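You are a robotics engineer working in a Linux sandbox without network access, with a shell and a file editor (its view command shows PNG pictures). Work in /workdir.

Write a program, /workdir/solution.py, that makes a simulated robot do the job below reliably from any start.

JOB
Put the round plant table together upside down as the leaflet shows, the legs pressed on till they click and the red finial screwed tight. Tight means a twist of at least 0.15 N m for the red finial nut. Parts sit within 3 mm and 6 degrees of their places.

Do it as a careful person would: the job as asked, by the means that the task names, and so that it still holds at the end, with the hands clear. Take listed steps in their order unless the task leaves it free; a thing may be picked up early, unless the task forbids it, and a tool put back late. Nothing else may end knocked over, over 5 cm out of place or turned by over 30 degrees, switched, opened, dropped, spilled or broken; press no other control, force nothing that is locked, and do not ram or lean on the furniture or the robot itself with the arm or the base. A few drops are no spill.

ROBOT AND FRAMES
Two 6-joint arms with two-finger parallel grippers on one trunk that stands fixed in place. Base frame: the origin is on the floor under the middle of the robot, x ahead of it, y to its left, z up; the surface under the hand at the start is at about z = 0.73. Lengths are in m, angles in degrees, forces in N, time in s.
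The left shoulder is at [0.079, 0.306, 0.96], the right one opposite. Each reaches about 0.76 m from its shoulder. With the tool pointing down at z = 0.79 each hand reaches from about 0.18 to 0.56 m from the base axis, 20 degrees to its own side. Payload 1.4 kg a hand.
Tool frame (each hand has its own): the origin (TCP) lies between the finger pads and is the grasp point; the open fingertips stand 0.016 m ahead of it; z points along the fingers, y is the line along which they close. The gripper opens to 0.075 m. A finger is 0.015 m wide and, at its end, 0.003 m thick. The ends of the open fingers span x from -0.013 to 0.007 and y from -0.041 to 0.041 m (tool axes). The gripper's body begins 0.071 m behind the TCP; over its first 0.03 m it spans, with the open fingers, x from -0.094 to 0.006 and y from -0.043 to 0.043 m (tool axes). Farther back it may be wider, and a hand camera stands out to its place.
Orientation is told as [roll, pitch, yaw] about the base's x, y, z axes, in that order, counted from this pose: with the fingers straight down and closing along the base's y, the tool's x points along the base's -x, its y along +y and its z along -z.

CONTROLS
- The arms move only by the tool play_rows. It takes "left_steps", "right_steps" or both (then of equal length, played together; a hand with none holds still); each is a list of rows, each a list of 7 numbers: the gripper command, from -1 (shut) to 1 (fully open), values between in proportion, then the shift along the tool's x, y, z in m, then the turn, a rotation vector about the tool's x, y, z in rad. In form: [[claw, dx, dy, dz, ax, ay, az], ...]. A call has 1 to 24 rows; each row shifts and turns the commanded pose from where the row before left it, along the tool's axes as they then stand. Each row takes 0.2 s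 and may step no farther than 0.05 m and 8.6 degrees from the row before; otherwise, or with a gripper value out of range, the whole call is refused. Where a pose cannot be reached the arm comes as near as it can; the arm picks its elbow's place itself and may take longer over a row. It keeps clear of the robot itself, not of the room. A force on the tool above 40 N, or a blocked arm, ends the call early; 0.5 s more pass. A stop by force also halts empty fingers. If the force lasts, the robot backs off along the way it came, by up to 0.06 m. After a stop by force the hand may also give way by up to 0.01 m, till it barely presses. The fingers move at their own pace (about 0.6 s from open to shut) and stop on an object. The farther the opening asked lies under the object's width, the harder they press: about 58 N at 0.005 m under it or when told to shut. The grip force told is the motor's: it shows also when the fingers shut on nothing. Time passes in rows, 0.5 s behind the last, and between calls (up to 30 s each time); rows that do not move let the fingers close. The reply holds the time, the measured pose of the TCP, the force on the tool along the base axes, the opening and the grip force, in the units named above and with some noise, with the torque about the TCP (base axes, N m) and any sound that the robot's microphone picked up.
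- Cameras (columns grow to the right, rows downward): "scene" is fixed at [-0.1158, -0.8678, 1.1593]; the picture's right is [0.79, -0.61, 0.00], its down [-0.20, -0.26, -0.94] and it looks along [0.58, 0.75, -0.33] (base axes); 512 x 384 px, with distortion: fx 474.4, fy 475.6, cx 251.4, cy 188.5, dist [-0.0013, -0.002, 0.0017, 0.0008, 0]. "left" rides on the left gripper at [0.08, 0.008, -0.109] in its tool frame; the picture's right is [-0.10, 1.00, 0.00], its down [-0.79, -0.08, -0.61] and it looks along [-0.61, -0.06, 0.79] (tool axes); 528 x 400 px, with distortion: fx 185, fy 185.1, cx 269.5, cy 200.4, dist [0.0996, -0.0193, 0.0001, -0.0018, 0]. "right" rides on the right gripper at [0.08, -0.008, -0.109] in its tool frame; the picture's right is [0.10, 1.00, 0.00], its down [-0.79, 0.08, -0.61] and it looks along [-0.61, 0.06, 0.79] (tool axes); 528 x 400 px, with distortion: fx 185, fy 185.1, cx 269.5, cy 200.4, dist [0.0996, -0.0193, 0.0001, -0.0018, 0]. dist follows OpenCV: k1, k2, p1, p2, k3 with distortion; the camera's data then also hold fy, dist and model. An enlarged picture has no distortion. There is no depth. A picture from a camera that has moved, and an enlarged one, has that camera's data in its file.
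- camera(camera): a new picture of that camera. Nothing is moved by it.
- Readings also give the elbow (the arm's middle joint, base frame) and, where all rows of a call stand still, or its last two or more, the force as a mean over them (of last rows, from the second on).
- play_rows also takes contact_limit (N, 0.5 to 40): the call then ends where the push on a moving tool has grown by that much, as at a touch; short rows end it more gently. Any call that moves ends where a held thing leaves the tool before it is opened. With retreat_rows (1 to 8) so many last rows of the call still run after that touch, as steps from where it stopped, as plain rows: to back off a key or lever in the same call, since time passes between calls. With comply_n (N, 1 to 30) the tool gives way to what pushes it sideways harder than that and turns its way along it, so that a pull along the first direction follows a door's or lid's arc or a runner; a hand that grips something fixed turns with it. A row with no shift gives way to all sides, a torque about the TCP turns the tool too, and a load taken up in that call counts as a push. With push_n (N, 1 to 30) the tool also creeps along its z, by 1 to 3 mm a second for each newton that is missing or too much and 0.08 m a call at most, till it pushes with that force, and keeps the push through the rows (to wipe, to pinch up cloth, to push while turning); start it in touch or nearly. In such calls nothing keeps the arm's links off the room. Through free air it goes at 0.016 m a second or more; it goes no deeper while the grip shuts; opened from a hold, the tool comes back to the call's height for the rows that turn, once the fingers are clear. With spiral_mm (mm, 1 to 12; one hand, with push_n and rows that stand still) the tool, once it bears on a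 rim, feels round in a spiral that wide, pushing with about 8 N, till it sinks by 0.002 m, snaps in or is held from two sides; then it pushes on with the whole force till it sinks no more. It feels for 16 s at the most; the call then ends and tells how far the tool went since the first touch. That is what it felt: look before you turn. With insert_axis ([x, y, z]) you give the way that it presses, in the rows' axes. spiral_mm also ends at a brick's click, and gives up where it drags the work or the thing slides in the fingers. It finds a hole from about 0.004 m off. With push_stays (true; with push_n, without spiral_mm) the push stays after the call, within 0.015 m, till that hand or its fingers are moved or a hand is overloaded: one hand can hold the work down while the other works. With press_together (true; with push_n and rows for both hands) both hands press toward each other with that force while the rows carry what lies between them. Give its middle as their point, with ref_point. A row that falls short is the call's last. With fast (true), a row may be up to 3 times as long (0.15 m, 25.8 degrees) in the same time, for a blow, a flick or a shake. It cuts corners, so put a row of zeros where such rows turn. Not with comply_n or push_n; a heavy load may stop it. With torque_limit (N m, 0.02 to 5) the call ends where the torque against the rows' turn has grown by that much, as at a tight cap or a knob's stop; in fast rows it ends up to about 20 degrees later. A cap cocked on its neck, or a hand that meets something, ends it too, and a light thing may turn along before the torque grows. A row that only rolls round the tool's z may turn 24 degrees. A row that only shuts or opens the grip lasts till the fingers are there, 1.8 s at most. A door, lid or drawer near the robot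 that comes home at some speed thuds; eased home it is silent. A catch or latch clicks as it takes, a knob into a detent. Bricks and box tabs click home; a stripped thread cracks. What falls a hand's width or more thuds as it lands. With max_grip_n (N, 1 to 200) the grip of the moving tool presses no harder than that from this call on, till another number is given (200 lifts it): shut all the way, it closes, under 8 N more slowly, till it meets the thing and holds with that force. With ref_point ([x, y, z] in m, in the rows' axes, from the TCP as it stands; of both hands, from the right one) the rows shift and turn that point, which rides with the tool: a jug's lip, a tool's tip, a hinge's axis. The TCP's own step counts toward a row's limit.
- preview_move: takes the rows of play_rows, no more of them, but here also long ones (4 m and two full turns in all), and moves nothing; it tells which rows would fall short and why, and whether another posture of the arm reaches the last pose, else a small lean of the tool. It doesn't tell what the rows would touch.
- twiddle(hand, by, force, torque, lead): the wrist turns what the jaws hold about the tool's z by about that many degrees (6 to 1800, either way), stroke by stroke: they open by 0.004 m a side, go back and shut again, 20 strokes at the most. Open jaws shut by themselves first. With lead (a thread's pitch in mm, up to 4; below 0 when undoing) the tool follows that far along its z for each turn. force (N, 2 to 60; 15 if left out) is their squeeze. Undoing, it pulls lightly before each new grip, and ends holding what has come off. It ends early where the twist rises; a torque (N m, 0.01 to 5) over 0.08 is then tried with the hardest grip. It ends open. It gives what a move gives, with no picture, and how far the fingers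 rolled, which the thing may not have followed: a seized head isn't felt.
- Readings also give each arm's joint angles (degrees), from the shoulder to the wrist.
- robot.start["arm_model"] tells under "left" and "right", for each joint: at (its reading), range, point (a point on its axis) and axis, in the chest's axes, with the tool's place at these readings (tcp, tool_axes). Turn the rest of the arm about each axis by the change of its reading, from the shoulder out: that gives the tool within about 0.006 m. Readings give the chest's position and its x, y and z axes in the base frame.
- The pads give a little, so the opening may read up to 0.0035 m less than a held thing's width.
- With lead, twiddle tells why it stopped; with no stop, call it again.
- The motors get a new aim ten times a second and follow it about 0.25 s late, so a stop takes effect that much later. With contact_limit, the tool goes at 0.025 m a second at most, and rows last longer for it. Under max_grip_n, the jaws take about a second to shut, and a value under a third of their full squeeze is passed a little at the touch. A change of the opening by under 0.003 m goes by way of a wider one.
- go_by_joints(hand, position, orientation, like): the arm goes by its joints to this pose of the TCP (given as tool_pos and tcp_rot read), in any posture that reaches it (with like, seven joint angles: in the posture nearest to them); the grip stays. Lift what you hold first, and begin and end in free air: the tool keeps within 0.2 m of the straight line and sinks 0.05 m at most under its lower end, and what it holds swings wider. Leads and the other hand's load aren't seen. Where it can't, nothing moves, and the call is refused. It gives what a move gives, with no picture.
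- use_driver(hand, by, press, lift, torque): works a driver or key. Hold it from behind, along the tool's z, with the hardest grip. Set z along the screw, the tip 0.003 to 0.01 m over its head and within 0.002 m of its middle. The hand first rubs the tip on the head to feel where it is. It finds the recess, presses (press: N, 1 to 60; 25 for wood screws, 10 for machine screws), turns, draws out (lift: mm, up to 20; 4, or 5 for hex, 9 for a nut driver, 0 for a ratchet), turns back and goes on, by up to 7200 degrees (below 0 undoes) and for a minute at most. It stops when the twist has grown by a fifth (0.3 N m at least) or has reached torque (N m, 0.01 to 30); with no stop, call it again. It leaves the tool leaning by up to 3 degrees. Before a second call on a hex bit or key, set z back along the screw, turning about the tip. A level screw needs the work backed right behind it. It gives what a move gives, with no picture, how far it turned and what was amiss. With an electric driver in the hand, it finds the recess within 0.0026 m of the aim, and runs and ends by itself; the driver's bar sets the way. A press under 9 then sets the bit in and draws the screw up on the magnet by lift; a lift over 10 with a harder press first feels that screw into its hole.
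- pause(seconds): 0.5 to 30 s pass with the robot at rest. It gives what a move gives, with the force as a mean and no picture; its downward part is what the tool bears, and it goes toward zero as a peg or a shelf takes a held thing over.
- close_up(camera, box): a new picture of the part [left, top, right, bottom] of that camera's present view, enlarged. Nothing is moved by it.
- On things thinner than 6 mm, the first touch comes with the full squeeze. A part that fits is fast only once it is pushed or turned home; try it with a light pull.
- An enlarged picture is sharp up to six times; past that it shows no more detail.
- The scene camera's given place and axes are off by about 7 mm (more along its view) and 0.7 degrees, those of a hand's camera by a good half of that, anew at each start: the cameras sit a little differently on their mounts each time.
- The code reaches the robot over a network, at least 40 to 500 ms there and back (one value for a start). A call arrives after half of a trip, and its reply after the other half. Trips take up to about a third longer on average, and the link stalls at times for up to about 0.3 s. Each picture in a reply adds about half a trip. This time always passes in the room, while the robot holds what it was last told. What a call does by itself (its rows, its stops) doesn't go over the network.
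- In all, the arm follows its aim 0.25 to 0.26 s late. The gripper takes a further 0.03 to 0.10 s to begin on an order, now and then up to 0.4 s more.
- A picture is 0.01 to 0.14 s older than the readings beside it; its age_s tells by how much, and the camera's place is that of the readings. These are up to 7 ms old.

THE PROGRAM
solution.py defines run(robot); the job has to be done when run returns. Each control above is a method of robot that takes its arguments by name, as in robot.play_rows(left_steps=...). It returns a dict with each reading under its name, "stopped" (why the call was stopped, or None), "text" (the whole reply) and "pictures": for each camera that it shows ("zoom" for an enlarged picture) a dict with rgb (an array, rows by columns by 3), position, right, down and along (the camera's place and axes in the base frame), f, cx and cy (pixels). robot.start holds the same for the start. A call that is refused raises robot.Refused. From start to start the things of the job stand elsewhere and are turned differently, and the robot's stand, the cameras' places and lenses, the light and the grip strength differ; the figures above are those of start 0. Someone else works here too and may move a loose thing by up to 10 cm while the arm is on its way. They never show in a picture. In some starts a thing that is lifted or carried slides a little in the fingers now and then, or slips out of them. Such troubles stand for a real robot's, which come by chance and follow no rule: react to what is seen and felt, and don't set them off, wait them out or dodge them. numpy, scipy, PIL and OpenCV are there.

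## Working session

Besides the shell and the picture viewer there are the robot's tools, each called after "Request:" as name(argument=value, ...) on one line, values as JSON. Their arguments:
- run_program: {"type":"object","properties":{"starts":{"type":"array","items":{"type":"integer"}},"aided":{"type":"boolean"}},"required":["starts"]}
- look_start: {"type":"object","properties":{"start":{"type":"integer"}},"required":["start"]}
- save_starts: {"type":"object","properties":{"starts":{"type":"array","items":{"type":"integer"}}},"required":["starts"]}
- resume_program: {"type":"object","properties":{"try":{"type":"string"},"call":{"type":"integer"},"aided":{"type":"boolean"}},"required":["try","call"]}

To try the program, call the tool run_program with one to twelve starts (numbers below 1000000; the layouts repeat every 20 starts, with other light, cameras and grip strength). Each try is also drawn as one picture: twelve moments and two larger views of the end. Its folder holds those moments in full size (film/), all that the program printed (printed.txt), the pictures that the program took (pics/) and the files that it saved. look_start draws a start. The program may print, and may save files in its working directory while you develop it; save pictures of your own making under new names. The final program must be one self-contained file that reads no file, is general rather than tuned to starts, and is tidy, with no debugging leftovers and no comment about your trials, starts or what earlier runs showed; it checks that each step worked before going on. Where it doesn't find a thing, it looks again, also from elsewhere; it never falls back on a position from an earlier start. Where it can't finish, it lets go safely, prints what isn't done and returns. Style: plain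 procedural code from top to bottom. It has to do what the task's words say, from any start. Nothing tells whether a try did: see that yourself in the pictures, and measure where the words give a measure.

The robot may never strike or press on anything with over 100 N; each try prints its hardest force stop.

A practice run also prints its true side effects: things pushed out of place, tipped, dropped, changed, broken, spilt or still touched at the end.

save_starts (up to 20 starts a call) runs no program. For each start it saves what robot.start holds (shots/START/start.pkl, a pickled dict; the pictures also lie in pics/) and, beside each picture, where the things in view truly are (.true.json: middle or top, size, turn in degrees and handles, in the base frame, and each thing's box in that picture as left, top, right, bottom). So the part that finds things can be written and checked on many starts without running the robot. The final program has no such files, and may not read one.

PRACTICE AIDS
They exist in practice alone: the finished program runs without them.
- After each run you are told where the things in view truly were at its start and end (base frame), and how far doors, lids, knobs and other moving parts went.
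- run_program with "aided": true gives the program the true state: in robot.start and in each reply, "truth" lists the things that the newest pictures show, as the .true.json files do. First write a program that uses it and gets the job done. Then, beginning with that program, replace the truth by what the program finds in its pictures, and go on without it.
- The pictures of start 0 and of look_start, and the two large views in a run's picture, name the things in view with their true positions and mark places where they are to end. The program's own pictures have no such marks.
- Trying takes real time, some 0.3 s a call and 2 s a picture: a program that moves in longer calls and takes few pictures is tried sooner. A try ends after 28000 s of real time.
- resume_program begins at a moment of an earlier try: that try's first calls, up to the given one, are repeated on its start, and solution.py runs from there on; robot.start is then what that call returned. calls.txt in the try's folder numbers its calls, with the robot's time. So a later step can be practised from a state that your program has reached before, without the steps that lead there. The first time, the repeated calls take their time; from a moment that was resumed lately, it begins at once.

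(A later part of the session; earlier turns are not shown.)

```bash
cd /workdir; cat src/d_arm.py
```

```text
# ----------------------------------------------------------------------------------------------- the arms' model

JOINT_AXES = (2, 1, 1, 1, 2, 0)
LINKS = np.array([(0, 0, 0), (0.02, 0, 0), (0, 0, 0.264), (0.245, 0, 0.06), (0.074, 0, 0), (0, 0, 0)])
TOOL = pose((0.1661, 0, -0.0438), turn(90 * DEG * Y))
LOWEST = np.array([-110, -60, -62, -85, -80, -114]) * DEG
HIGHEST = np.array([110, 114, 78, 85, 80, 114]) * DEG
LEVERS = np.array([0.45, 0.45, 0.4, 0.25, 0.18, 0.1])
FRICTION = np.array([0.2, 0.8, 0.55, 0.5, 0.6, 0.35]) * DEG
JERKS = np.array([0.04, 0.12, 0.15, 0.12, 0.1, 0.08]) * DEG
STIFFNESS = np.array([80.0, 80.0, 80.0, 10.0, 10.0, 10.0])
FULL_OPENING = 0.075

# An arm's errors, six numbers each: joint offsets, sag per N m, backlash, the base's pose, the tool's pose, and a
# rest that holds only near the present posture.
ERROR_GUESS = np.array([[0] * 6, [0, 0.08, 0.18, 0.45, 0.4, 0], [-0.15, -0.05, -0.04, -0.04, -0.08, -0.05],
                        [0] * 6, [0] * 6, [0] * 6]) * DEG
ERROR_SPREAD = np.array([[1.6 * DEG] * 6, np.array([0.01, 0.07, 0.13, 0.25, 0.3, 0.3]) * DEG, [0.05 * DEG] * 6,
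                         [8 * MM] * 3 + [DEG] * 3, [3 * MM] * 3 + [0.5 * DEG] * 3, [0.7 * MM] * 3 + [0.15 * DEG] * 3])


def joint_frames(arm, angles):
    """The frames behind each joint, and the tool's, for any number of postures."""
    frames = [np.broadcast_to(pose(arm['base']), angles.shape[:-1] + (4, 4))]
    for joint, axis in enumerate(JOINT_AXES):
        step = np.tile(pose(LINKS[joint]), angles.shape[:-1] + (1, 1))
        a, b = (axis + 1) % 3, (axis + 2) % 3
        step[..., a, a] = step[..., b, b] = np.cos(angles[..., joint])
        step[..., b, a] = np.sin(angles[..., joint])
        step[..., a, b] = -step[..., b, a]
        frames.append(frames[-1] @ step)
    return frames[1:] + [frames[-1] @ TOOL]


def jacobian(frames, point):
    """How a point on the tool shifts and turns with each joint."""
    axes = np.stack([frame[..., :3, axis] for frame, axis in zip(frames, JOINT_AXES)], -2)
    origins = np.stack([frame[..., :3, 3] for frame in frames[:6]], -2)
    return np.concatenate([np.cross(axes, point[..., None, :] - origins), axes], -1).swapaxes(-1, -2)


def joint_errors(arm, angles):
    frames = joint_frames(arm, angles)
    weights = [(1, LINKS[2] / 2, 13.0), (2, LINKS[3] / 2, 9.0), (3, LINKS[4] * 0.7, 4.5), (4, 0.06 * X, 10.0)]
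    torque = sum(-weight * jacobian(frames, (frames[link] @ [*at, 1])[..., :3])[..., 2, :] * (np.arange(6) <= link)
                 for link, at, weight in weights)
    return arm['errors'][0] + arm['errors'][1] * torque + arm['errors'][2] * arm['lash']


def mountings(arm):
    """The true poses of an arm's base and tool, each counted from where the readings have it."""
    pivot = pose(arm['base'] + [0.3, 0, -0.15])
    return nudged(pivot, arm['errors'][3]) @ inverse(pivot), nudged(np.eye(4), arm['errors'][4] + arm['errors'][5])


def hand_pose(arm, angles=None):
    """Where the hand truly is at these joint readings."""
    angles = arm['angles'] if angles is None else angles
    base, tool = mountings(arm)
    return base @ joint_frames(arm, angles + joint_errors(arm, angles))[-1] @ tool


def posture_for(arm, T):
    """The joint readings that truly bring the hand to T (one pose or many); NaN where it is too far."""
    base, tool = mountings(arm)
    wrist = inverse(base) @ T @ inverse(TOOL @ tool)
    x, y, z = np.moveaxis(wrist[..., :3, 3] - arm['base'], -1, 0)
    heading = np.arctan2(y, x)
    cos, sin = np.cos(heading)[..., None], np.sin(heading)[..., None]
    ahead, aside = cos * wrist[..., 0, :3] + sin * wrist[..., 1, :3], cos * wrist[..., 1, :3] - sin * wrist[..., 0, :3]
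    pitch = np.arctan2(-wrist[..., 2, 0], ahead[..., 0])
    out, up = np.hypot(x, y) - LINKS[1, 0] - LINKS[4, 0] * np.cos(pitch), z + LINKS[4, 0] * np.sin(pitch)
    upper, fore, span = LINKS[2, 2], length(LINKS[3]), np.hypot(out, up)
    cosine = (upper ** 2 + span ** 2 - fore ** 2) / (2 * upper * span)
    shoulder = np.pi / 2 - np.arctan2(up, out) - np.arccos(np.where(np.abs(cosine) < 1, cosine, np.nan))
    slope = np.arctan2(LINKS[3, 2], LINKS[3, 0]) - np.arctan2(up - upper * np.cos(shoulder),
                                                              out - upper * np.sin(shoulder))
    angles = np.stack([heading, shoulder, slope - shoulder, pitch - slope, np.arcsin(np.clip(aside[..., 0], -1, 1)),
                       np.arctan2(-aside[..., 2], aside[..., 1])], -1)
    return angles - joint_errors(arm, angles - arm['errors'][0])


def room_in_joints(angles):
    """How far postures are from the nearest joint limit; below zero beyond it."""
    return np.nan_to_num(np.minimum(angles - LOWEST, HIGHEST - angles), nan=-1.0).min(-1)


def error_rates(arm):
    """How the hand's true pose changes with each of the arm's errors."""
    here, steps = hand_pose(arm), np.eye(36).reshape(36, 6, 6) * 0.002
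    return np.column_stack([twist_between(here, hand_pose(dict(arm, errors=arm['errors'] + step))) / 0.002
                            for step in steps])


def learn_errors(arm, rates, T, won):
    """Takes it into the arm's calibration that a picture, with the information won, put the hand at T."""
    before = rates @ arm['doubt'] @ rates.T
    gain = arm['doubt'] @ rates.T @ np.linalg.inv(before)
    for _ in range(2):
        arm['errors'] = arm['errors'] + (gain @ twist_between(hand_pose(arm), T)).reshape(6, 6)
    doubt = arm['doubt'] - gain @ (before - np.linalg.inv(np.linalg.inv(before) + won)) @ gain.T
    arm['doubt'] = (doubt + doubt.T) / 2


def fade_rest(arm, kept):
    """Forgets a share of that part of the calibration which holds only for one posture."""
    arm['errors'][5] *= kept
    arm['doubt'][30:] *= kept
    arm['doubt'][:, 30:] *= kept
    arm['doubt'][30:, 30:] += (1 - kept ** 2) * np.diag(ERROR_SPREAD[5] ** 2)


def read_arm(arm, reply):
    """Takes over an arm's readings; its joint angles are refined by the tool's pose, which is told more finely."""
    name = arm['name']
    roll, pitch, yaw = np.array(reply[name + '_tcp_rot']) * DEG
    arm['read'] = pose(reply[name + '_tool_pos'], turn(yaw * Z) @ turn(pitch * Y) @ turn(roll * X) @ turn(np.pi * Y))
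    angles = (np.delete(reply[name + '_joint angles'], 2) - [0, 0, 90, 0, 90, 0]) * arm['signs'] * DEG
    frames = joint_frames(arm, angles)
    scale = np.repeat([12.0, 1.0], 3)
    rates = jacobian(frames, frames[-1][:3, 3]) * scale[:, None]
    angles += np.linalg.solve(rates.T @ rates + np.eye(6), rates.T @ (scale * twist_between(frames[-1], arm['read'])))
    moved = angles - arm.get('angles', angles)
    arm['lash'] = np.clip(arm['lash'] + moved / (0.15 * DEG), -1, 1)
    fade_rest(arm, np.exp(-length(moved) / 0.4))
    arm.update(angles=angles, moved=moved, opening=reply[name + '_opening'], squeeze=reply[name + '_grip_force'],
               force=np.array(reply[name + '_wrist_force']), torque=np.array(reply[name + '_ft_torque']))


def make_arm(start, name):
    side = 1 if name == 'left' else -1
    base = np.array([*start['arm_model'][name]['point'][0][:2], 0]) + start['chest position']
    arm = dict(name=name, side=side, base=base, signs=np.array([-side, 1, 1, 1, side, -side]), lash=np.zeros(6),
               errors=ERROR_GUESS.copy(), doubt=np.diag(ERROR_SPREAD.ravel() ** 2), claw=1.0, held=None,
               leads=np.array([-FRICTION, FRICTION]))
    read_arm(arm, start)
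    arm.update(aim=arm['angles'], mount=inverse(arm['read']) @ make_view(start['pictures'][name])['T'])
    learn_errors(arm, error_rates(arm), arm['read'], spread(5 * MM, 5 * DEG))
    return arm


# ------------------------------------------------------------------------------------------- keeping clear of things

def other_arm(world, arm):
    return world['arms'][HANDS[arm['name'] == 'left']]


LIMBS = [lathe('hand', [(36, -30), (36, 295)]), hull('hand', [(x, y, z + x / 4) for x in (-35, 280) for y in (-36, 36)
                                                              for z in (-36, 50)]),
         box('hand', (0, 105), (-36, 36), (-32, 95))]


def arm_bodies(arm, angles=None):
    """An arm as an obstacle, with its hand, its camera and what it holds."""
    angles = arm['angles'] if angles is None else angles
    T, frames = hand_pose(arm, angles), joint_frames(arm, angles)
    bodies = hand_bodies(T, arm['opening']) + [dict(solids=CAMERA_BOOM, T=T @ pose(arm['side'] * 8 * MM * Y))]
    bodies += [dict(solids=[limb], T=frame) for limb, frame in zip(LIMBS, frames[1:4])]
    return bodies + ([dict(arm['held'], T=T @ arm['grip'])] if arm['held'] else [])


def resting_parts(world):
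    return [part for part in world['parts'] if not any(arm['held'] is part for arm in world['arms'].values())]


def without(bodies, *left_out):
    return [body for body in bodies if not any(body is other for other in left_out)]


def scenery(world):
    return [world['board'], world['top']] + world['fixtures'] + resting_parts(world)


def obstacles(world, arm):
    return scenery(world) + world['unknown'] + [dict(body, berth=0.02) for body in arm_bodies(other_arm(world, arm))]


def distances(bodies, points, floor=BENCH_Z):
    """The distance of each point from the bench and from the bodies less their berth, up to 0.07 m."""
    flat = points.reshape(-1, 3)
    least = np.minimum(flat[:, 2] - floor, 0.07)
    for body in bodies:
        middles = np.array([solid['middle'] for solid in body['solids']])
        reach = max(length(solid['middle'] - middles.mean(0)) + solid['reach'] for solid in body['solids'])
        near = np.flatnonzero(length(flat - apply(body['T'], middles.mean(0))) < reach + 0.07)
        local = apply(inverse(body['T']), flat[near])
        for solid in body['solids'] if len(near) else []:
            close = np.abs(local[:, 2] - solid['middle'][2]) < solid['reach'] + 0.03
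            found = solid_distance(solid, local[close]) - body.get('berth', 0)
            least[near[close]] = np.minimum(least[near[close]], found)
    return least.reshape(points.shape[:-1])


def hand_points(arm, opening):
    fingers = [FINGER_POINTS[side] + side * opening / 2 * Y for side in (-1, 1)]
    return np.vstack(fingers + [PALM_POINTS, BOOM_POINTS + arm['side'] * 8 * MM * Y])


def carried_points(arm):
    """The hand as it is now, with what it holds, in the tool's frame."""
    held = [apply(arm['grip'], POINTS[arm['held']['kind']])] if arm['held'] else []
    return np.vstack([hand_points(arm, arm['opening'])] + held)


def spread_out(poses, points):
    return points @ poses[:, :3, :3].swapaxes(1, 2) + poses[:, None, :3, 3]


def clearance(arm, postures, points, bodies):
    """For each posture, how far the tool's points, the wrist and the forearm stay from the bodies."""
    frames = joint_frames(arm, postures)
    bones = np.concatenate([spread_out(frames[2], np.linspace(0.3, 1, 5)[:, None] * LINKS[3]),
                            spread_out(frames[3], np.array([(0.074, 0, 0.06), (0.04, 0, 0.04)]))], 1)
    found = distances(bodies, np.concatenate([bones, spread_out(hand_pose(arm, postures), points)], 1))
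    # The robot keeps off its own stand by its readings, so these have to be clear of it as well.
    as_read = distances([dict(solids=STAND, T=np.eye(4), berth=7 * MM)], spread_out(frames[-1], points), floor=0)
    return np.minimum(found[:, :bones.shape[1]].min(1) - 0.038, np.minimum(found.min(1), as_read.min(1)))


def between(start, goal, step):
    count = max(2, int(length((goal - start) * LEVERS) / step) + 2)
    return start + np.linspace(0, 1, count)[:, None] * (goal - start)


def find_path(world, arm, goal):
    """Postures that lead to the goal well clear of everything: the shortest way through ever wider samples."""
    start, points, bodies = arm['angles'], carried_points(arm), obstacles(world, arm)
    ends = np.array([start, goal])
    at_ends = clearance(arm, ends, points, bodies)

    def free(postures, margin):
        away = length((postures[:, None] - ends) * LEVERS)
        needed = np.minimum(margin, (at_ends - 1.5 * MM + 0.1 * away).min(1))
        return clearance(arm, postures, points, bodies) >= needed

    random = np.random.default_rng(0)
    for count, scatter, margin in ((0, 0, 0.018), (40, 0.04, 0.018), (60, 0.09, 0.016), (100, 0.16, 0.010)):
        samples = start + random.uniform(-0.2, 1.2, (count, 1)).clip(0, 1) * (goal - start)
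        samples += (random.normal(size=(count, 6)) * [0.6, 1, 1, 0.5, 0.3, 0.3] - [0, 0.8, 0.5, 0, 0, 0]) * scatter / LEVERS
        nodes = np.vstack([ends, samples.clip(LOWEST, HIGHEST)])
        nodes = nodes[free(nodes, margin)]
        costs, cleared = length((nodes[:, None] - nodes) * LEVERS) + 0.02, set()
        for _ in range(count + 1):
            total, previous = dijkstra(costs, indices=1, return_predecessors=True)
            if np.isinf(total[0]):
                break
            way = [0]
            while way[-1] != 1:
                way.append(previous[way[-1]])
            for a, b in zip(way, way[1:]):
                if (a, b) not in cleared and not free(between(nodes[a], nodes[b], 0.015), margin).all():
                    costs[a, b] = costs[b, a] = np.inf
                    break
                cleared.add((a, b))
            else:
                return list(nodes[way[1:]])
    raise Setback('no clear way for the %s arm' % arm['name'])


# ------------------------------------------------------------------------------------------------ moving the arms

def take_reply(world, reply):
    for arm in world['arms'].values():
        read_arm(arm, reply)
        if arm['held'] and 'snap' in reply['text']:
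            arm['held']['clicked'] = True
    return reply


def reset_aim(world, arm):
    """Makes the arm's commanded pose known, by ordering it to where it stands."""
    R = arm['read'][:3, :3] @ turn(np.pi * Y)
    angles = np.array([np.arctan2(R[2, 1], R[2, 2]), -np.arcsin(R[2, 0]), np.arctan2(R[1, 0], R[0, 0])]) / DEG
    like = np.insert(arm['angles'] * arm['signs'] / DEG + [0, 0, 90, 0, 90, 0], 2, 0)
    arm['aim'] = arm['angles']
    take_reply(world, world['robot'].go_by_joints(hand=arm['name'], position=arm['read'][:3, 3].tolist(),
                                                  orientation=angles.tolist(), like=like.tolist()))


def play(world, arm, aims, opening=None, pace=0.04, **options):
    """Leads the motors' aim through these postures, at up to pace metres a row."""
    if opening is not None:
        arm['claw'] = float(np.clip(2 * opening / FULL_OPENING - 1, -1, 1))
    steps = []
    for start, goal in zip([arm['aim'], *aims], aims):
        fine = joint_frames(arm, start + np.linspace(0, 1, 9)[:, None] * (goal - start))[-1]
        twists = np.array([twist_between(a, b) for a, b in zip(fine, fine[1:])])
        count = 1 + int(8 * max(length(twists[:, :3]).max(), length(twists[:, 3:]).max() * 0.31) / pace)
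        steps += [start + (goal - start) * (k + 1) / count for k in range(count)]
    for first in range(0, len(steps), 24):
        batch = steps[first:first + 24]
        poses = joint_frames(arm, np.array([arm['aim'], *batch]))[-1]
        rows = [[arm['claw'], *twist_between(np.eye(4), step).tolist()] for step in inverse(poses[:-1]) @ poses[1:]]
        reply = take_reply(world, world['robot'].play_rows(**{arm['name'] + '_steps': rows}, **options))
        arm['aim'] = batch[-1]
        stopped = reply['stopped'] or 'out of reach' * ('out of reach' in reply['text'])
        if stopped:
            reset_aim(world, arm)
        if arm['held'] and arm['opening'] < 4 * MM:
            lost, arm['held'] = arm['held'], None
            forget(world, lost)
            raise Setback('the %s slipped out of the fingers' % lost['kind'])
        if stopped:
            raise Stop('the %s arm was %s' % (arm['name'], stopped))


def led_aims(arm, postures):
    """Aims for going through these postures: they lead each joint by what its friction holds back."""
    aims, lead = [], 0.7 * (arm['aim'] - arm['angles']).clip(*arm['leads']) + 0.3 * arm['leads'].mean(0)
    for start, goal in zip([arm['angles'], *postures], postures):
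        lead = np.where(np.abs(goal - start) > 0.02 * DEG, np.where(goal > start, arm['leads'][1], arm['leads'][0]), lead)
        aims.append(goal + lead)
    return np.array(aims)


def follow(world, arm, postures, opening=None, pace=0.04):
    """Moves through these postures in free air, and learns by how much the aim has to lead each joint either way."""
    play(world, arm, led_aims(arm, postures), opening, pace)
    lead = (arm['aim'] - arm['angles']).clip(-2 * FRICTION, 2 * FRICTION)
    for row, way in enumerate((-1, 1)):
        tried = way * lead > np.minimum(way * arm['leads'][row] - 0.01 * DEG, np.where(way * arm['moved'] > 0.1 * DEG, 0, 1))
        arm['leads'][row] += 0.5 * tried * (lead - arm['leads'][row])


def travel(world, arm, goal, opening=None):
    follow(world, arm, find_path(world, arm, goal) + [goal], opening)


def reach(arm, T):
    posture = posture_for(arm, T)
    if room_in_joints(posture) < -0.5 * DEG:
        raise Setback('out of the %s arm\'s reach' % arm['name'])
    return posture


def glide(world, arm, T, opening=None, pace=0.015):
    """Moves the hand along a straight line."""
    start = hand_pose(arm)
    twist = twist_between(start, T)
    shares = [*np.linspace(0, 1, 2 + int(length(twist[:3]) / 0.02))[1:], 1]
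    follow(world, arm, [reach(arm, nudged(start, share * twist)) for share in shares], opening, pace)


def home_in(world, arm, T, points, tolerance_mm, steps, way=-Z):
    """Inches the hand towards T till these points of the tool are within the tolerance (across a way down, in height).

    A joint never moves without a little jerk, so each step moves only the joints that are worth it.
    """
    across, height = np.array(tolerance_mm) * MM
    scale = np.diag([1 / across, 1 / across, 1 / height]) @ (np.eye(3) + np.outer(way + Z, Z))

    def miss(angles):
        hand = hand_pose(arm, angles)
        off = (apply(T, points) - apply(hand, points)) @ scale.T / np.sqrt(len(points))
        return np.concatenate([off.ravel(), twist_between(hand, T)[3:] * 0.02 / across])

    for step in range(steps + 1):
        now = miss(arm['angles'])
        note('  home', step, apply(hand_pose(arm), points[0]) - apply(T, points[0]), length(now), (arm['angles'] - posture_for(arm, T))[None] / DEG)  # DEV
        if length(now) < 1 or step == steps:
            return length(now)
        rates = np.column_stack([now - miss(arm['angles'] + 0.001 * joint) for joint in np.eye(6)]) / 0.001
        moves = [np.linalg.pinv(rates * used) @ now * used for used in itertools.product((0, 1), repeat=6) if any(used)]
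        move = min(moves, key=lambda move: np.sum((now - rates @ move) ** 2) + np.sum((rates * JERKS * (move != 0)) ** 2))
        follow(world, arm, [arm['angles'] + move])


def bear(world, arm, postures, forces, point, pace=0.02, **options):
    """Moves through the postures while a point of the tool bears on what it touches with these forces.

    The joints are springs, so a force is had by leading the aim beyond the posture.
    """
    frames = joint_frames(arm, np.array(postures))
    rates = jacobian(frames, spread_out(frames[-1], point[None])[:, 0])[:, :3]
    torques = np.einsum('ni,nij->nj', np.broadcast_to(forces, (len(postures), 3)), rates)
    play(world, arm, led_aims(arm, postures) + torques / STIFFNESS, pace=pace, **options)


def set_fingers(world, arm, opening):
    play(world, arm, [arm['aim']], opening)


def ease(world, arm, opening=None):
    """Takes the load off the joints, and then opens the fingers if that is asked."""
    play(world, arm, [arm['angles'] + arm['leads'].mean(0)], pace=0.02)
    if opening:
        set_fingers(world, arm, opening)
```

```bash
cd /workdir; cat src/e_look.py src/f_find.py
```

```text
# -------------------------------------------------------------------------------------- finding the board and hands

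def place_view(world, view):
    """Sets a view's camera where it truly is, and notes the hands that may hide things in it."""
    arm = world['arms'].get(view['camera'])
    if arm:
        T = hand_pose(arm)
        own = hand_bodies(T, arm['opening']) + ([dict(arm['held'], T=T @ arm['grip'])] if arm['held'] else [])
        view.update(T=T @ arm['mount'], hands=own + arm_bodies(other_arm(world, arm)))
    else:
        view.update(T=world['scene'], hands=[body for arm in world['arms'].values() for body in arm_bodies(arm)])
    return view


def look(world, camera, points=None):
    """A new picture; with points, enlarged to just show them."""
    whole = place_view(world, dict(world['lenses'][camera]))
    if points is None:
        picture = world['robot'].camera(camera=camera)['pictures'][camera]
    else:
        pixels = project(whole, points).clip(0, whole['size'])
        least = max(1 / 6, resolution(whole, points).mean() / 3)
        half = whole['size'] * np.clip((np.ptp(pixels, axis=0) + 16) / whole['size'], least, 1).max() / 2
        middle = np.clip((pixels.min(0) + pixels.max(0)) / 2, half, whole['size'] - half)
        frame = [int(round(edge)) for edge in (*(middle - half), *(middle + half))]
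        picture = world['robot'].close_up(camera=camera, box=frame)['pictures']['zoom']
    return place_view(world, dict(make_view(picture), camera=camera))


def search_steps(reach):
    """Ever shorter reaches (px) for a fit whose first guess may be off by this much."""
    reaches = [float(np.clip(reach, 4, 70))]
    while reaches[-1] > 3:
        reaches.append(max(3.0, reaches[-1] / 2.3))
    return reaches


def landmarks(world):
    return [world['board'], world['top']] + [part for part in resting_parts(world) if 'place' in part]


def fit_camera(world, views, T, information, reach, start=None):
    """Where the frame T, on which the views' camera rides, truly is, judged by the board and what is built on it."""
    known = landmarks(world)
    fit = fit_pose(views, known, without(scenery(world), *known), T, information, search_steps(reach), start)
    return dict(fit, T=nudged(T @ inverse(fit['T']) @ T, np.zeros(6)))


def locate_hand(world, arm, views):
    """Corrects the arm's calibration by pictures of its camera, and the pictures' poses with it."""
    T, rates, random = hand_pose(arm), error_rates(arm), np.random.default_rng(0)
    doubt = rates @ arm['doubt'] @ rates.T
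    sway = np.sqrt(np.diag(doubt)[3:].max() + np.diag(doubt)[:3].max() / 0.2 ** 2)
    for widening in (1, 1.5, 1.5, 2, 2, 2, 2, 2, 3, 3) if sway > 1.2 * DEG else (1, 3):
        start = nudged(T, random.multivariate_normal(np.zeros(6), doubt * (widening - 1) * 2))
        reach = 3 * sway * np.sqrt(widening) * max(view['f'][0] for view in views)
        fit = fit_camera(world, views, T, np.linalg.inv(doubt) / widening ** 2, reach, start)
        note('locate', arm['name'], twist_between(T, fit['T']), fit['share'], fit['count'], sway / DEG)  # DEV
        if fit['share'] > (np.interp(sway / DEG, (0.6, 1.5), (0.58, 0.74)) if fit['count'] > 40 else 0.8) and fit['count'] > 14:
            arm['doubt'][30:, 30:] += (widening ** 2 - 1) * np.diag(ERROR_SPREAD[5] ** 2)
            learn_errors(arm, rates, fit['T'], fit['won'])
            for view in views:
                place_view(world, view)
            return True
    return False


def locate_top(world, view):
    """Follows the table's top, which has some play between its chocks, with all that is built on it."""
    built = landmarks(world)[1:]
    fit = fit_pose([view], built, without(scenery(world), *built), world['top']['T'],
                   spread((MM, MM, 0.01 * MM), (0.01 * DEG, 0.01 * DEG, 1.5 * DEG)),
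                   search_steps(3 * resolution(view, world['top']['T'][:3, 3])))
    note('top', twist_between(world['top']['T'], fit['T']), twist_between(world['board']['T'], fit['T']), fit['share'], fit['count'])  # DEV
    if fit['share'] > 0.6 and fit['count'] > 40:
        set_top(world, fit['T'])


def set_top(world, T):
    world['top']['T'] = level_pose(T, BENCH_Z + BOARD_HEIGHT)
    for part in landmarks(world)[2:]:
        part['T'] = world['top']['T'] @ part['place']


def fit_mount(arm, view):
    """Learns from a picture of the open fingers how the camera sits on the hand."""
    T = view['T'] @ inverse(arm['mount'])
    roots = project(view, apply(T, [0.0065, 0, -0.042]))
    fit = fit_pose([dict(view, size=np.minimum(view['size'], [np.inf, roots[1]]), hands=[])],
                   hand_bodies(T, FULL_OPENING)[:2], [], T, spread(4 * MM, 0.4 * DEG), search_steps(0.09 * view['f'][0]))
    note('mount', arm['name'], twist_between(np.eye(4), inverse(T) @ fit['T']), fit['share'])  # DEV
    if fit['share'] > 0.7:
        arm['mount'] = inverse(fit['T']) @ view['T']
    return fit['share'] > 0.7


def find_board(world, view):
    """Finds the felt board with the round top on it in a view, and returns the camera's pose in the board's frame."""
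    cell = 0.01
    xs, ys = np.meshgrid(np.arange(-0.3, 1.2, cell), np.arange(-1.2, 1.2, cell), indexing='ij')
    pixels = project(view, np.stack([xs, ys, np.full_like(xs, BENCH_Z + BOARD_HEIGHT)], -1))
    colours = sample(view, pixels)
    coolness = ((colours @ [-1, 0.5, 0.5] / (colours.sum(-1) + 30)).clip(-0.08, 0.01) + 0.035) * in_frame(view, pixels)
    offsets = np.stack(np.meshgrid(*[np.arange(-48, 49) * cell] * 2, [0], indexing='ij'), -1)[:, :, 0]
    guesses = []
    for yaw in np.arange(-90, 90, 3) * DEG:
        beyond = (np.abs(offsets @ turn(yaw * Z))[..., :2] - [0.15, 0.4]).max(-1)
        felt = (beyond < 0) & (length(offsets) > 0.12)
        wood = ~felt & (beyond < 0.05)
        match = cv2.filter2D(coolness, -1, felt / felt.sum() - wood / wood.sum(), borderType=cv2.BORDER_CONSTANT)
        guesses.append((match.max(), xs.flat[match.argmax()], ys.flat[match.argmax()], yaw))
    fits = []
    for (_, x, y, yaw), flip in itertools.product(sorted(guesses)[-3:], (0, np.pi)):
        set_board(world, pose((x, y, BENCH_Z), turn((yaw + flip) * Z)))
        fit = fit_camera(world, [view], view['T'], spread(0.03, 2 * DEG), 0.03 * view['f'][0])
        fits.append(dict(fit, T=inverse(world['board']['T']) @ fit['T']))
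    best = max(fits, key=lambda fit: fit['share'])
    return best['T'] if best['share'] > 0.55 and best['count'] > 60 else None


def set_board(world, T):
    world['board'], world['top'] = make_body('board', T), make_body('top', shifted(T, BOARD_HEIGHT * Z))


def level_pose(T, height):
    return pose((*T[:2, 3], height), turn(np.arctan2(T[1, 0], T[0, 0]) * Z))


def make_world(robot):
    start = robot.start
    lenses = {name: dict(make_view(picture), camera=name) for name, picture in start['pictures'].items()}
    return dict(robot=robot, arms={name: make_arm(start, name) for name in HANDS}, lenses=lenses, parts=[],
                gains={}, views=[], unknown=[], random=np.random.default_rng(0),
                scene=lenses['scene']['T'], fixtures=[dict(solids=STAND, T=np.eye(4), berth=8 * MM)])


def get_bearings(world):
    """Finds the board and the true poses of the three cameras."""
    for attempt, name in enumerate(('scene', 'scene') + HANDS):
        first = look(world, name) if attempt else place_view(world, dict(world['lenses'][name]))
        camera = find_board(world, first)
        if camera is not None:
            break
    else:
        raise Setback('the parts board is not to be seen')
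    board = level_pose(first['T'] @ inverse(camera), BENCH_Z)
    set_board(world, board)
    offsets = []
    for arm in world['arms'].values():
        fit_mount(arm, place_view(world, dict(world['lenses'][arm['name']])))
        if hasattr(world['robot'], 'camera'):  # DEV
            fit_mount(arm, look(world, arm['name'], apply(hand_pose(arm), [(0.007, -0.06, -0.04), (0.007, 0.06, -0.04), (0.01, 0, 0.02)])))
        kept = dict(errors=arm['errors'].copy(), doubt=arm['doubt'].copy())
        if locate_hand(world, arm, [place_view(world, dict(world['lenses'][arm['name']]))]):
            offsets.append(twist_between(hand_pose(arm), arm['read'])[:3] * [1, 1, 0])
        arm.update(kept)
    set_board(world, shifted(board, np.mean(offsets or [0], 0)))
    if first['camera'] == 'scene':
        world['scene'] = world['board']['T'] @ camera
    views = [place_view(world, dict(lens)) for lens in world['lenses'].values()]
    views = [view for view in views if view['camera'] == 'scene' or locate_hand(world, world['arms'][view['camera']], [view])]
    for view in views:
        colour_balance(world, view)
    find_leaflet(world, views)
    world['views'] = views


# -------------------------------------------------------------------------------------------- finding the loose parts

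# Each material's colours lie on a line from its darkest to its brightest shade. An end of it is given as the logs of
# brightness, of red over green and of green over blue, where the table's top has TOP_COLOUR; the last number is the scatter.
TONES = dict(bench=((4.2, 0.225, 0.235), (5.5, 0.145, 0.155), 0.018), felt=((3.8, 0.03, 0.02), (5.3, 0, 0), 0.025),
             hand=((2.6, 0.125, 0.07), (5.6, 0.06, 0), 0.03), pine=((3.8, 0.3, 0.46), (5.4, 0.185, 0.225), 0.027),
             beech=((4.3, 0.31, 0.31), (5.4, 0.2, 0.17), 0.02), cherry=((4.0, 0.52, 0.46), (5.3, 0.34, 0.23), 0.038),
             walnut=((3.0, 0.45, 0.36), (4.85, 0.175, 0.05), 0.037), red=((3.1, 0.98, 0.39), (4.9, 0.66, 0.14), 0.07))
TOP_COLOUR = np.array([209, 167, 135])

AREA = np.array([(-0.25, -0.54), (0.39, 0.58)])
LOOSE = spread((6 * MM, 6 * MM, 3 * MM), (7 * DEG, 7 * DEG, 10 * DEG))


def colour_balance(world, view):
    """The gains that take out a camera's brightness and colour cast, learnt when it first sees the table's top."""
    if view['camera'] not in world['gains']:
        rings = ring(np.array([[0.03], [0.07], [0.1]]), 0.016, np.arange(0, 360, 12) * DEG)
        points = apply(world['top']['T'], rings.reshape(-1, 3))
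        points = points[in_sight(view, points, scenery(world))]
        if len(points) < 30:
            return world['gains'].get('scene', np.ones(3))
        world['gains'][view['camera']] = TOP_COLOUR / np.median(sample(view, project(view, points)[None])[0], axis=0)
    return world['gains'][view['camera']]


def material_maps(world, view):
    """For each material, a map from -1 to 1 of whether a pixel shows it; 0 where the robot or the leaflet is."""
    if 'maps' not in view:
        logs = np.log(cv2.GaussianBlur(view['rgb'], (0, 0), 0.7) * np.float32(colour_balance(world, view)) + 8)
        level, likely = logs.mean(-1), {}
        for name, (dark, bright, scatter) in TONES.items():
            nearest = level.clip(dark[0], bright[0])
            a, b = (logs[..., k - 1] - logs[..., k] - dark[k] - (nearest - dark[0]) / (bright[0] - dark[0])
                    * (bright[k] - dark[k]) for k in (1, 2))
            variance = scatter ** 2 + 1.5 * np.exp(-2 * level)
            squares = ((a + b) ** 2 / 6 + (a - b) ** 2) / variance + ((level - nearest) / 0.1) ** 2
            likely[name] = (1 + squares / 8) ** -5 / variance
        pixels = np.stack(np.meshgrid(*[np.arange(1.5, size, 4) for size in view['size']]), -1)
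        eye, rays = view['T'][:3, 3], pixel_rays(view, pixels)
        clear = cast(view['hands'] + world['fixtures'], eye, rays.reshape(-1, 3))[3].reshape(pixels.shape[:2]) < 0
        lands = eye + rays * ((eye[2] - BENCH_Z - 0.02) / np.maximum(-rays[..., 2:], 0.01))
        beyond = np.any(np.abs(apply(inverse(world['board']['T']), lands)[..., :2] - AREA.mean(0)) > np.ptp(AREA, axis=0) / 2, -1)
        clear, beyond = (cv2.resize(np.float32(mask), level.shape[::-1]) for mask in (clear, beyond))
        view['maps'] = {name: (2 * likely[name] / (sum(likely.values()) + 0.3) - 1) * clear
                        for name in set(MATERIALS.values())}
        # The floor has the colour of walnut: patches that lie mostly beyond the work area tell nothing.
        _, patches = cv2.connectedComponents(np.uint8(view['maps']['walnut'] > 0))
        floor = np.bincount(patches.ravel(), beyond.ravel()) > 0.5 * np.bincount(patches.ravel())
        view['maps']['walnut'][floor[patches] & (patches > 0)] = 0
    return view['maps']


def unexplained(world, view, material, bodies):
    """A view's map of a material, blank where these bodies account for it or may hide it."""
    shown = material_maps(world, view)[material].copy()
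    for body in bodies:
        alike = MATERIALS.get(body['kind'], 'beech') == material
        if alike or body is not world['top']:
            outline = cv2.convexHull(project(view, points_of(body)).clip(-999, 1999).round().astype(np.int32))
            covered = cv2.dilate(cv2.fillConvexPoly(np.zeros(shown.shape, np.uint8), outline, 1), np.ones((3, 3)))
            shown[(covered > 0) & ((shown < 0) | alike)] = 0
    return shown


def read_map(view, shown, pixels):
    columns, rows = np.moveaxis(pixels.round().clip(0, view['size'] - 1).astype(int), -1, 0)
    return shown[rows, columns] * in_frame(view, pixels)


def ground_under(world, points):
    """The points, set down on the bench, the board or the table's top."""
    local = apply(inverse(world['board']['T']), points)[..., :2]
    heights = BENCH_Z + BOARD_HEIGHT * np.all(np.abs(local) < (0.15, 0.4), -1) + 16 * MM * (length(local) < 0.115)
    return points * [1, 1, 0] + heights[..., None] * Z


def bench_grid(world, spacing):
    """Points on the board and on the bench round it."""
    grid = np.meshgrid(np.arange(*AREA[:, 0], spacing), np.arange(*AREA[:, 1], spacing), [0])
    return ground_under(world, apply(world['board']['T'], np.stack(grid, -1).reshape(-1, 3)))


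def shown_area(view, T, kind):
    """About how large a part looks from a camera, in square metres, for one pose or many."""
    size = np.ptp(POINTS[kind], axis=0)
    way = unit(np.einsum('...ji,...j->...i', T[..., :3, :3], T[..., :3, 3] - view['T'][:3, 3]))
    if kind in ROUND:
        way = np.stack([length(way[..., :2]), 0 * way[..., 1], 0.8 * way[..., 2]], -1)
    return np.abs(way) @ (size.prod() / size)


def colour_gain(views, maps, kind, poses, count=40):
    """For each pose of a part, how much of its colour it would explain in the views, less where it is not shown."""
    few = POINTS[kind][np.random.default_rng(0).permutation(len(POINTS[kind]))[:count]]
    points = spread_out(poses, MIDDLES[kind] + (0.75 if kind in ('nut', 'foot') else 0.92) * (few - MIDDLES[kind]))
    return sum(np.maximum(read_map(view, shown, project(view, points)).mean(1), -0.5) * shown_area(view, poses, kind)
               * np.minimum(resolution(view, poses[:, :3, 3]), 1.0) for view, shown in zip(views, maps))


def propose_poses(views, maps, grid, kind, stance):
    """Poses in which a part, resting on the grid in this stance, would cover its own colour in the views."""
    up, raised = stance
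    flat = shifted(resting_pose(kind, up, 0), raised * MM * Z)
    count = 1 if kind in ROUND and up[2] else int(length(apply(flat, POINTS[kind])[:, :2]).max() / 0.0025)
    yaws = np.arange(count * (2 if kind == 'leg' and not up[2] else 1)) * np.pi / count
    middles = grid + apply(flat, MIDDLES[kind])
    shown = [read_map(view, cv2.dilate(shown, np.ones((3, 3))), project(view, middles)) for view, shown in zip(views, maps)]
    spots = grid[np.sum(shown, 0) > 0.3]
    poses = np.tile(np.array([pose(rotation=turn(yaw * Z)) @ flat for yaw in yaws]), (len(spots), 1, 1))
    poses[:, :3, 3] += np.repeat(spots, len(yaws), 0)
    for probes, kept in ((8, 8000), (40, 1200), (120, 1200)):
        gain = colour_gain(views, maps, kind, poses, probes)
        poses = poses[np.argsort(-gain)[:min(kept, np.sum(gain > 0))]]
    return poses


def hole_support(views, part, others):
    """Above zero where the holes that should show in this pose do look dark, below zero where they don't."""
    total, angles = 0.0, np.linspace(0, 2 * np.pi, 12, endpoint=False)
    for view, solid in itertools.product(views, part['solids']):
        if solid['paint'] == PAINT['hole']:
            rings = apply(part['T'], solid['middle'] + ring(solid['radii'][1] * np.array([[0.55], [1.5]]), 0.0, angles))
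            pixels, eye = project(view, rings), view['T'][:3, 3]
            _, _, paint, owner = cast([part] + others + view['hands'], eye, unit(rings[0] - eye))
            if np.all((paint == PAINT['hole']) & (owner == 0) & in_frame(view, pixels)):
                inside, around = np.median(sample(view, pixels).mean(-1), axis=1) + 5
                width = length(pixels[1] - pixels[1].mean(0)).min()
                total += np.clip((np.log(around / inside) - 0.13) / 0.1, -1, 1) * np.clip((width - 1.5) / 3, 0, 1)
    return total


def judge(world, views, part, others):
    """Marks a fitted part: how much of it is in sight, whether its colour fills it, and ends at its outline."""
    material, middle = MATERIALS[part['kind']], middle_of(part)
    inner, filled, spilt = middle + 0.85 * (points_of(part) - middle), [[0]], [[0]]
    for view in views:
        filled.append(read_map(view, material_maps(world, view)[material], project(view, inner[in_sight(view, inner, others)])))
        edges = visible_edges(view, [part], others + view['hands'], 4)
        shown = unexplained(world, view, material, [body for body in others if body.get('kind') in POINTS])
        own = np.isin(edges['paint'], [solid['paint'] for solid in part['solids']]) @ [1, -1]
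        beside = edges['pixels'] + own[:, None] * edges['normals'] * (2 + 2 * resolution(view, middle))
        spilt.append(read_map(view, shown, beside[own != 0]) > 0.3)
    part.update(seen=max(map(len, filled)) / len(inner), colour=np.concatenate(filled).mean(),
                spill=np.concatenate(spilt).mean(), holes=hole_support(views, part, others))
    part['merit'] = (part['share'] + 0.3 * (part['creases'] + part['colour']) - part['spill'] + 0.25 * part['holes']
                     + 0.04 * is_flat(part))
    coloured = part['colour'] > 0 or material == 'beech' and part['share'] > 0.72 and part['count'] > 60
    part['good'] = part['share'] - part['spill'] > 0.55 and part['count'] > 6 and coloured and part['seen'] > 0.35
    return part


def fit_part(world, views, part, information, reach, others):
    """A copy of the part with its pose fitted to the views, from within reach (m) of where it is thought to be."""
    centre = pose(MIDDLES[part['kind']])
    views = [view for view in views if in_frame(view, project(view, points_of(part))).any()]
    steps = search_steps(reach / MM * max([resolution(view, middle_of(part)) for view in views], default=0))
    fit = fit_pose(views, [part], others, part['T'] @ centre, information, steps[:1] + steps)
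    return judge(world, views, make_body(part['kind'], fit['T'] @ inverse(centre), share=fit['share'], count=fit['count'],
                                         creases=fit['creases']), others)


def settled(part, others):
    """The pose in which a part comes to rest on what is under it, if its middle stays over the same spot."""
    middle, R, skin = middle_of(part), part['T'][:3, :3], SKINS[part['kind']] - MIDDLES[part['kind']]
    half = int(length(skin).max() / MM) + 2
    eye, steps = middle + 5 * Z, np.arange(-half, half + 1) * MM
    rays = unit(np.stack(np.meshgrid(steps, steps, [-5], indexing='ij'), -1).reshape(-1, 3))
    under = [dict(body, solids=[solid for solid in body['solids'] if solid['paint'] != PAINT['dowel']]) for body in others
             if body.get('kind') in ('board', 'top') or body.get('kind') in KIT and middle_of(body)[2] < middle[2] - 6 * MM]
    ground = np.maximum(eye[2] + cast(under, eye, rays)[0] * rays[:, 2], BENCH_Z).reshape(len(steps), -1)
    # Close to a step in the ground, either height may be the right one.
    low, high, height = cv2.erode(ground / MM, np.ones((5, 5))), cv2.dilate(ground / MM, np.ones((3, 3))), middle[2] / MM
    for limit in np.array([12, 12, 12, 8, 6, 4, 2, 1]) * DEG:
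        points = skin @ R.T / MM
        cells = tuple((points[:, :2].round().astype(int) + half).T)
        needed = np.clip(height + points[:, 2] - 0.3, low[cells], high[cells]) - points[:, 2]
        near = np.argsort(-needed - limit * length(points[:, :2]))[:400]
        rates = np.column_stack([np.ones(len(near)), points[near, 1], -points[near, 0]])
        height, *tilt = linprog([1, 0, 0], -rates, -needed[near], bounds=[(None, None)] + [(-limit, limit)] * 2).x
        R = turn([*tilt, 0]) @ R
        if length(tilt) < 0.3 * DEG:
            break
    return pose((*middle[:2], height * MM), R) @ pose(-MIDDLES[part['kind']])


def is_flat(part):
    return np.abs(part['T'][2, :3]).max() > np.cos(2.5 * DEG)


def freedom(part):
    """How well the pose of a resting part is known from a rough guess; one that leans has more play than a flat one."""
    tilt = (1 if is_flat(part) else 7 if part['kind'] in ROUND else 3) * DEG
    return spread((6 * MM, 6 * MM, MM), (tilt, tilt, 10 * DEG))


def fit_resting(world, views, part, information, others):
    """Fits a part as it is guessed, and once more after letting it come to rest; the first fit has to be plainly better."""
    first = fit_part(world, views, part, information, 0.007, others)
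    rested = dict(first, T=settled(first, others))
    first['merit'] -= np.interp(abs(middle_of(rested) - middle_of(first))[2], (MM, 4 * MM), (0.02, 0.12))
    return max(first, fit_part(world, views, rested, freedom(rested), 0.004, others), key=lambda fit: fit['merit'])


def missing_kinds(world):
    return [kind for kind, count in KIT.items() if sum(part['kind'] == kind for part in world['parts']) < count]


def find_parts(world, views):
    """Adds those missing parts that the views show, the plainest first."""
    for at in LEG_PEGS:
        guess = make_body('leg', world['board']['T'] @ pose(np.array([*at, 9]) * MM))
        if 'leg' in missing_kinds(world) and distances(resting_parts(world), middle_of(guess)) > 0.013:
            fit = fit_part(world, views, guess, spread(2 * MM, DEG), 0.004, scenery(world))
            note('peg', *[fit[k] for k in ('good', 'share', 'count', 'colour', 'spill', 'seen')])  # DEV
            world['parts'] += [fit] * int(fit['good'])
    for material in sorted({MATERIALS[kind] for kind in missing_kinds(world)}):
        maps = [unexplained(world, view, material, resting_parts(world) + [world['top']]) for view in views]
        groups = [dict(kind=kind, poses=propose_poses(views, maps, bench_grid(world, 5 * MM), kind, stance))
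                  for kind in missing_kinds(world) if MATERIALS[kind] == material for stance in STANCES[kind]]
        for _ in range(20):
            for group in groups:
                group['gain'] = colour_gain(views, maps, group['kind'], group['poses'])
                group['middles'] = spread_out(group['poses'], MIDDLES[group['kind']][None])[:, 0]
            groups = [group for group in groups if group['kind'] in missing_kinds(world)
                      and np.any(group['gain'] > 0.07 * np.sort(np.ptp(POINTS[group['kind']], axis=0))[1:].prod())]
            if not groups:
                break
            first = max(groups, key=lambda group: group['gain'].max())
            spot, fits = first['middles'][first['gain'].argmax()], []
            for group in groups:
                gain = group['gain'] * (length(group['middles'] - spot) < 0.02) / first['gain'].max()
                if gain.max() > 0.7:
                    guess = make_body(group['kind'], group['poses'][gain.argmax()])
                    fits.append(fit_resting(world, views, guess, freedom(guess), scenery(world)))
                    group['poses'] = group['poses'][length(group['middles'] - spot) > 0.012]
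            best = max(fits, key=lambda fit: fit['good'] + fit['merit'])
            note('find', best['kind'], best['T'], *[best[k] for k in ('good', 'share', 'count', 'colour', 'spill', 'seen', 'holes')])  # DEV
            if best['good']:
                world['parts'].append(best)
                maps = [unexplained(world, view, material, resting_parts(world) + [world['top']]) for view in views]


def find_leaflet(world, views):
    """Notes the leaflet on its easel behind the board as an obstacle; unseen, it is taken to stand at the board."""
    fits = []
    for y, x in itertools.product((0, -0.06, 0.06, -0.13, 0.13), (0.22, 0.18, 0.27)):
        T = world['board']['T'] @ pose((x, y, 0))
        fits.append(fit_pose(views, [dict(solids=LEAFLET, T=T)], scenery(world), T,
                             spread((0.03, 0.03, 0.001), (0.002, 0.002, 6 * DEG)), [24, 12, 6, 3]))
        if fits[-1]['share'] > 0.75:
            break
    best = max(fits, key=lambda fit: fit['share'])
    note('leaflet', inverse(world['board']['T']) @ best['T'], best['share'], len(fits))  # DEV
    T = best['T'] if best['share'] > 0.4 else world['board']['T'] @ pose(0.19 * X)
    world['fixtures'].append(dict(solids=EASEL, T=T, berth=2 * MM))


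def sight_quality(eyes, points):
    """From 0 to 1, how well a hand's camera tells what lies at the points: near and from above is best."""
    rays = points - eyes
    return np.clip(0.3 / length(rays), 0, 1) ** 2 * np.clip(0.3 - unit(rays)[..., 2], 0, 1)


def vantage(world, arm, points, worth):
    """The posture in which the arm's camera sees the points best, and its worth: worth(qualities) rates a view."""
    postures = world['random'].uniform((-90, -35, -50, 65, -45, -90), (90, 65, 55, 135, 45, 90), (3000, 6)) * DEG
    postures[:, 3] -= postures[:, 1] + postures[:, 2]
    postures = postures[room_in_joints(postures) > 3 * DEG]
    postures = postures[hand_pose(arm, postures)[:, 2, 3] > BENCH_Z + (0.2 if 'leg' in missing_kinds(world) else 0.1)]
    cameras = hand_pose(arm, postures) @ arm['mount']
    right, down, along = np.moveaxis(spread_out(inverse(cameras), points), -1, 0)
    framed = (np.abs(right) < along) & (down > -0.8 * along) & (down < np.clip(np.abs(right) - 0.4 * along, -0.2 * along, 0.2 * along))
    qualities = framed * (along > 0.1) * sight_quality(cameras[:, None, :3, 3], points)
    ease = 1 - 0.25 * length((postures - arm['angles']) * LEVERS)
    best = np.argsort(-worth(qualities) * ease)[:150]
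    best = best[clearance(arm, postures[best], carried_points(arm), obstacles(world, arm)) > 0.02][:12]
    for k in best:
        rays = points - cameras[k, :3, 3]
        qualities[k] *= cast(without(obstacles(world, arm), *world['unknown']), cameras[k, :3, 3], unit(rays))[0] > length(rays) - 0.03
    return max(((worth(qualities[k]) * ease[k], postures[k]) for k in best), key=lambda pair: pair[0], default=(0, None))
```

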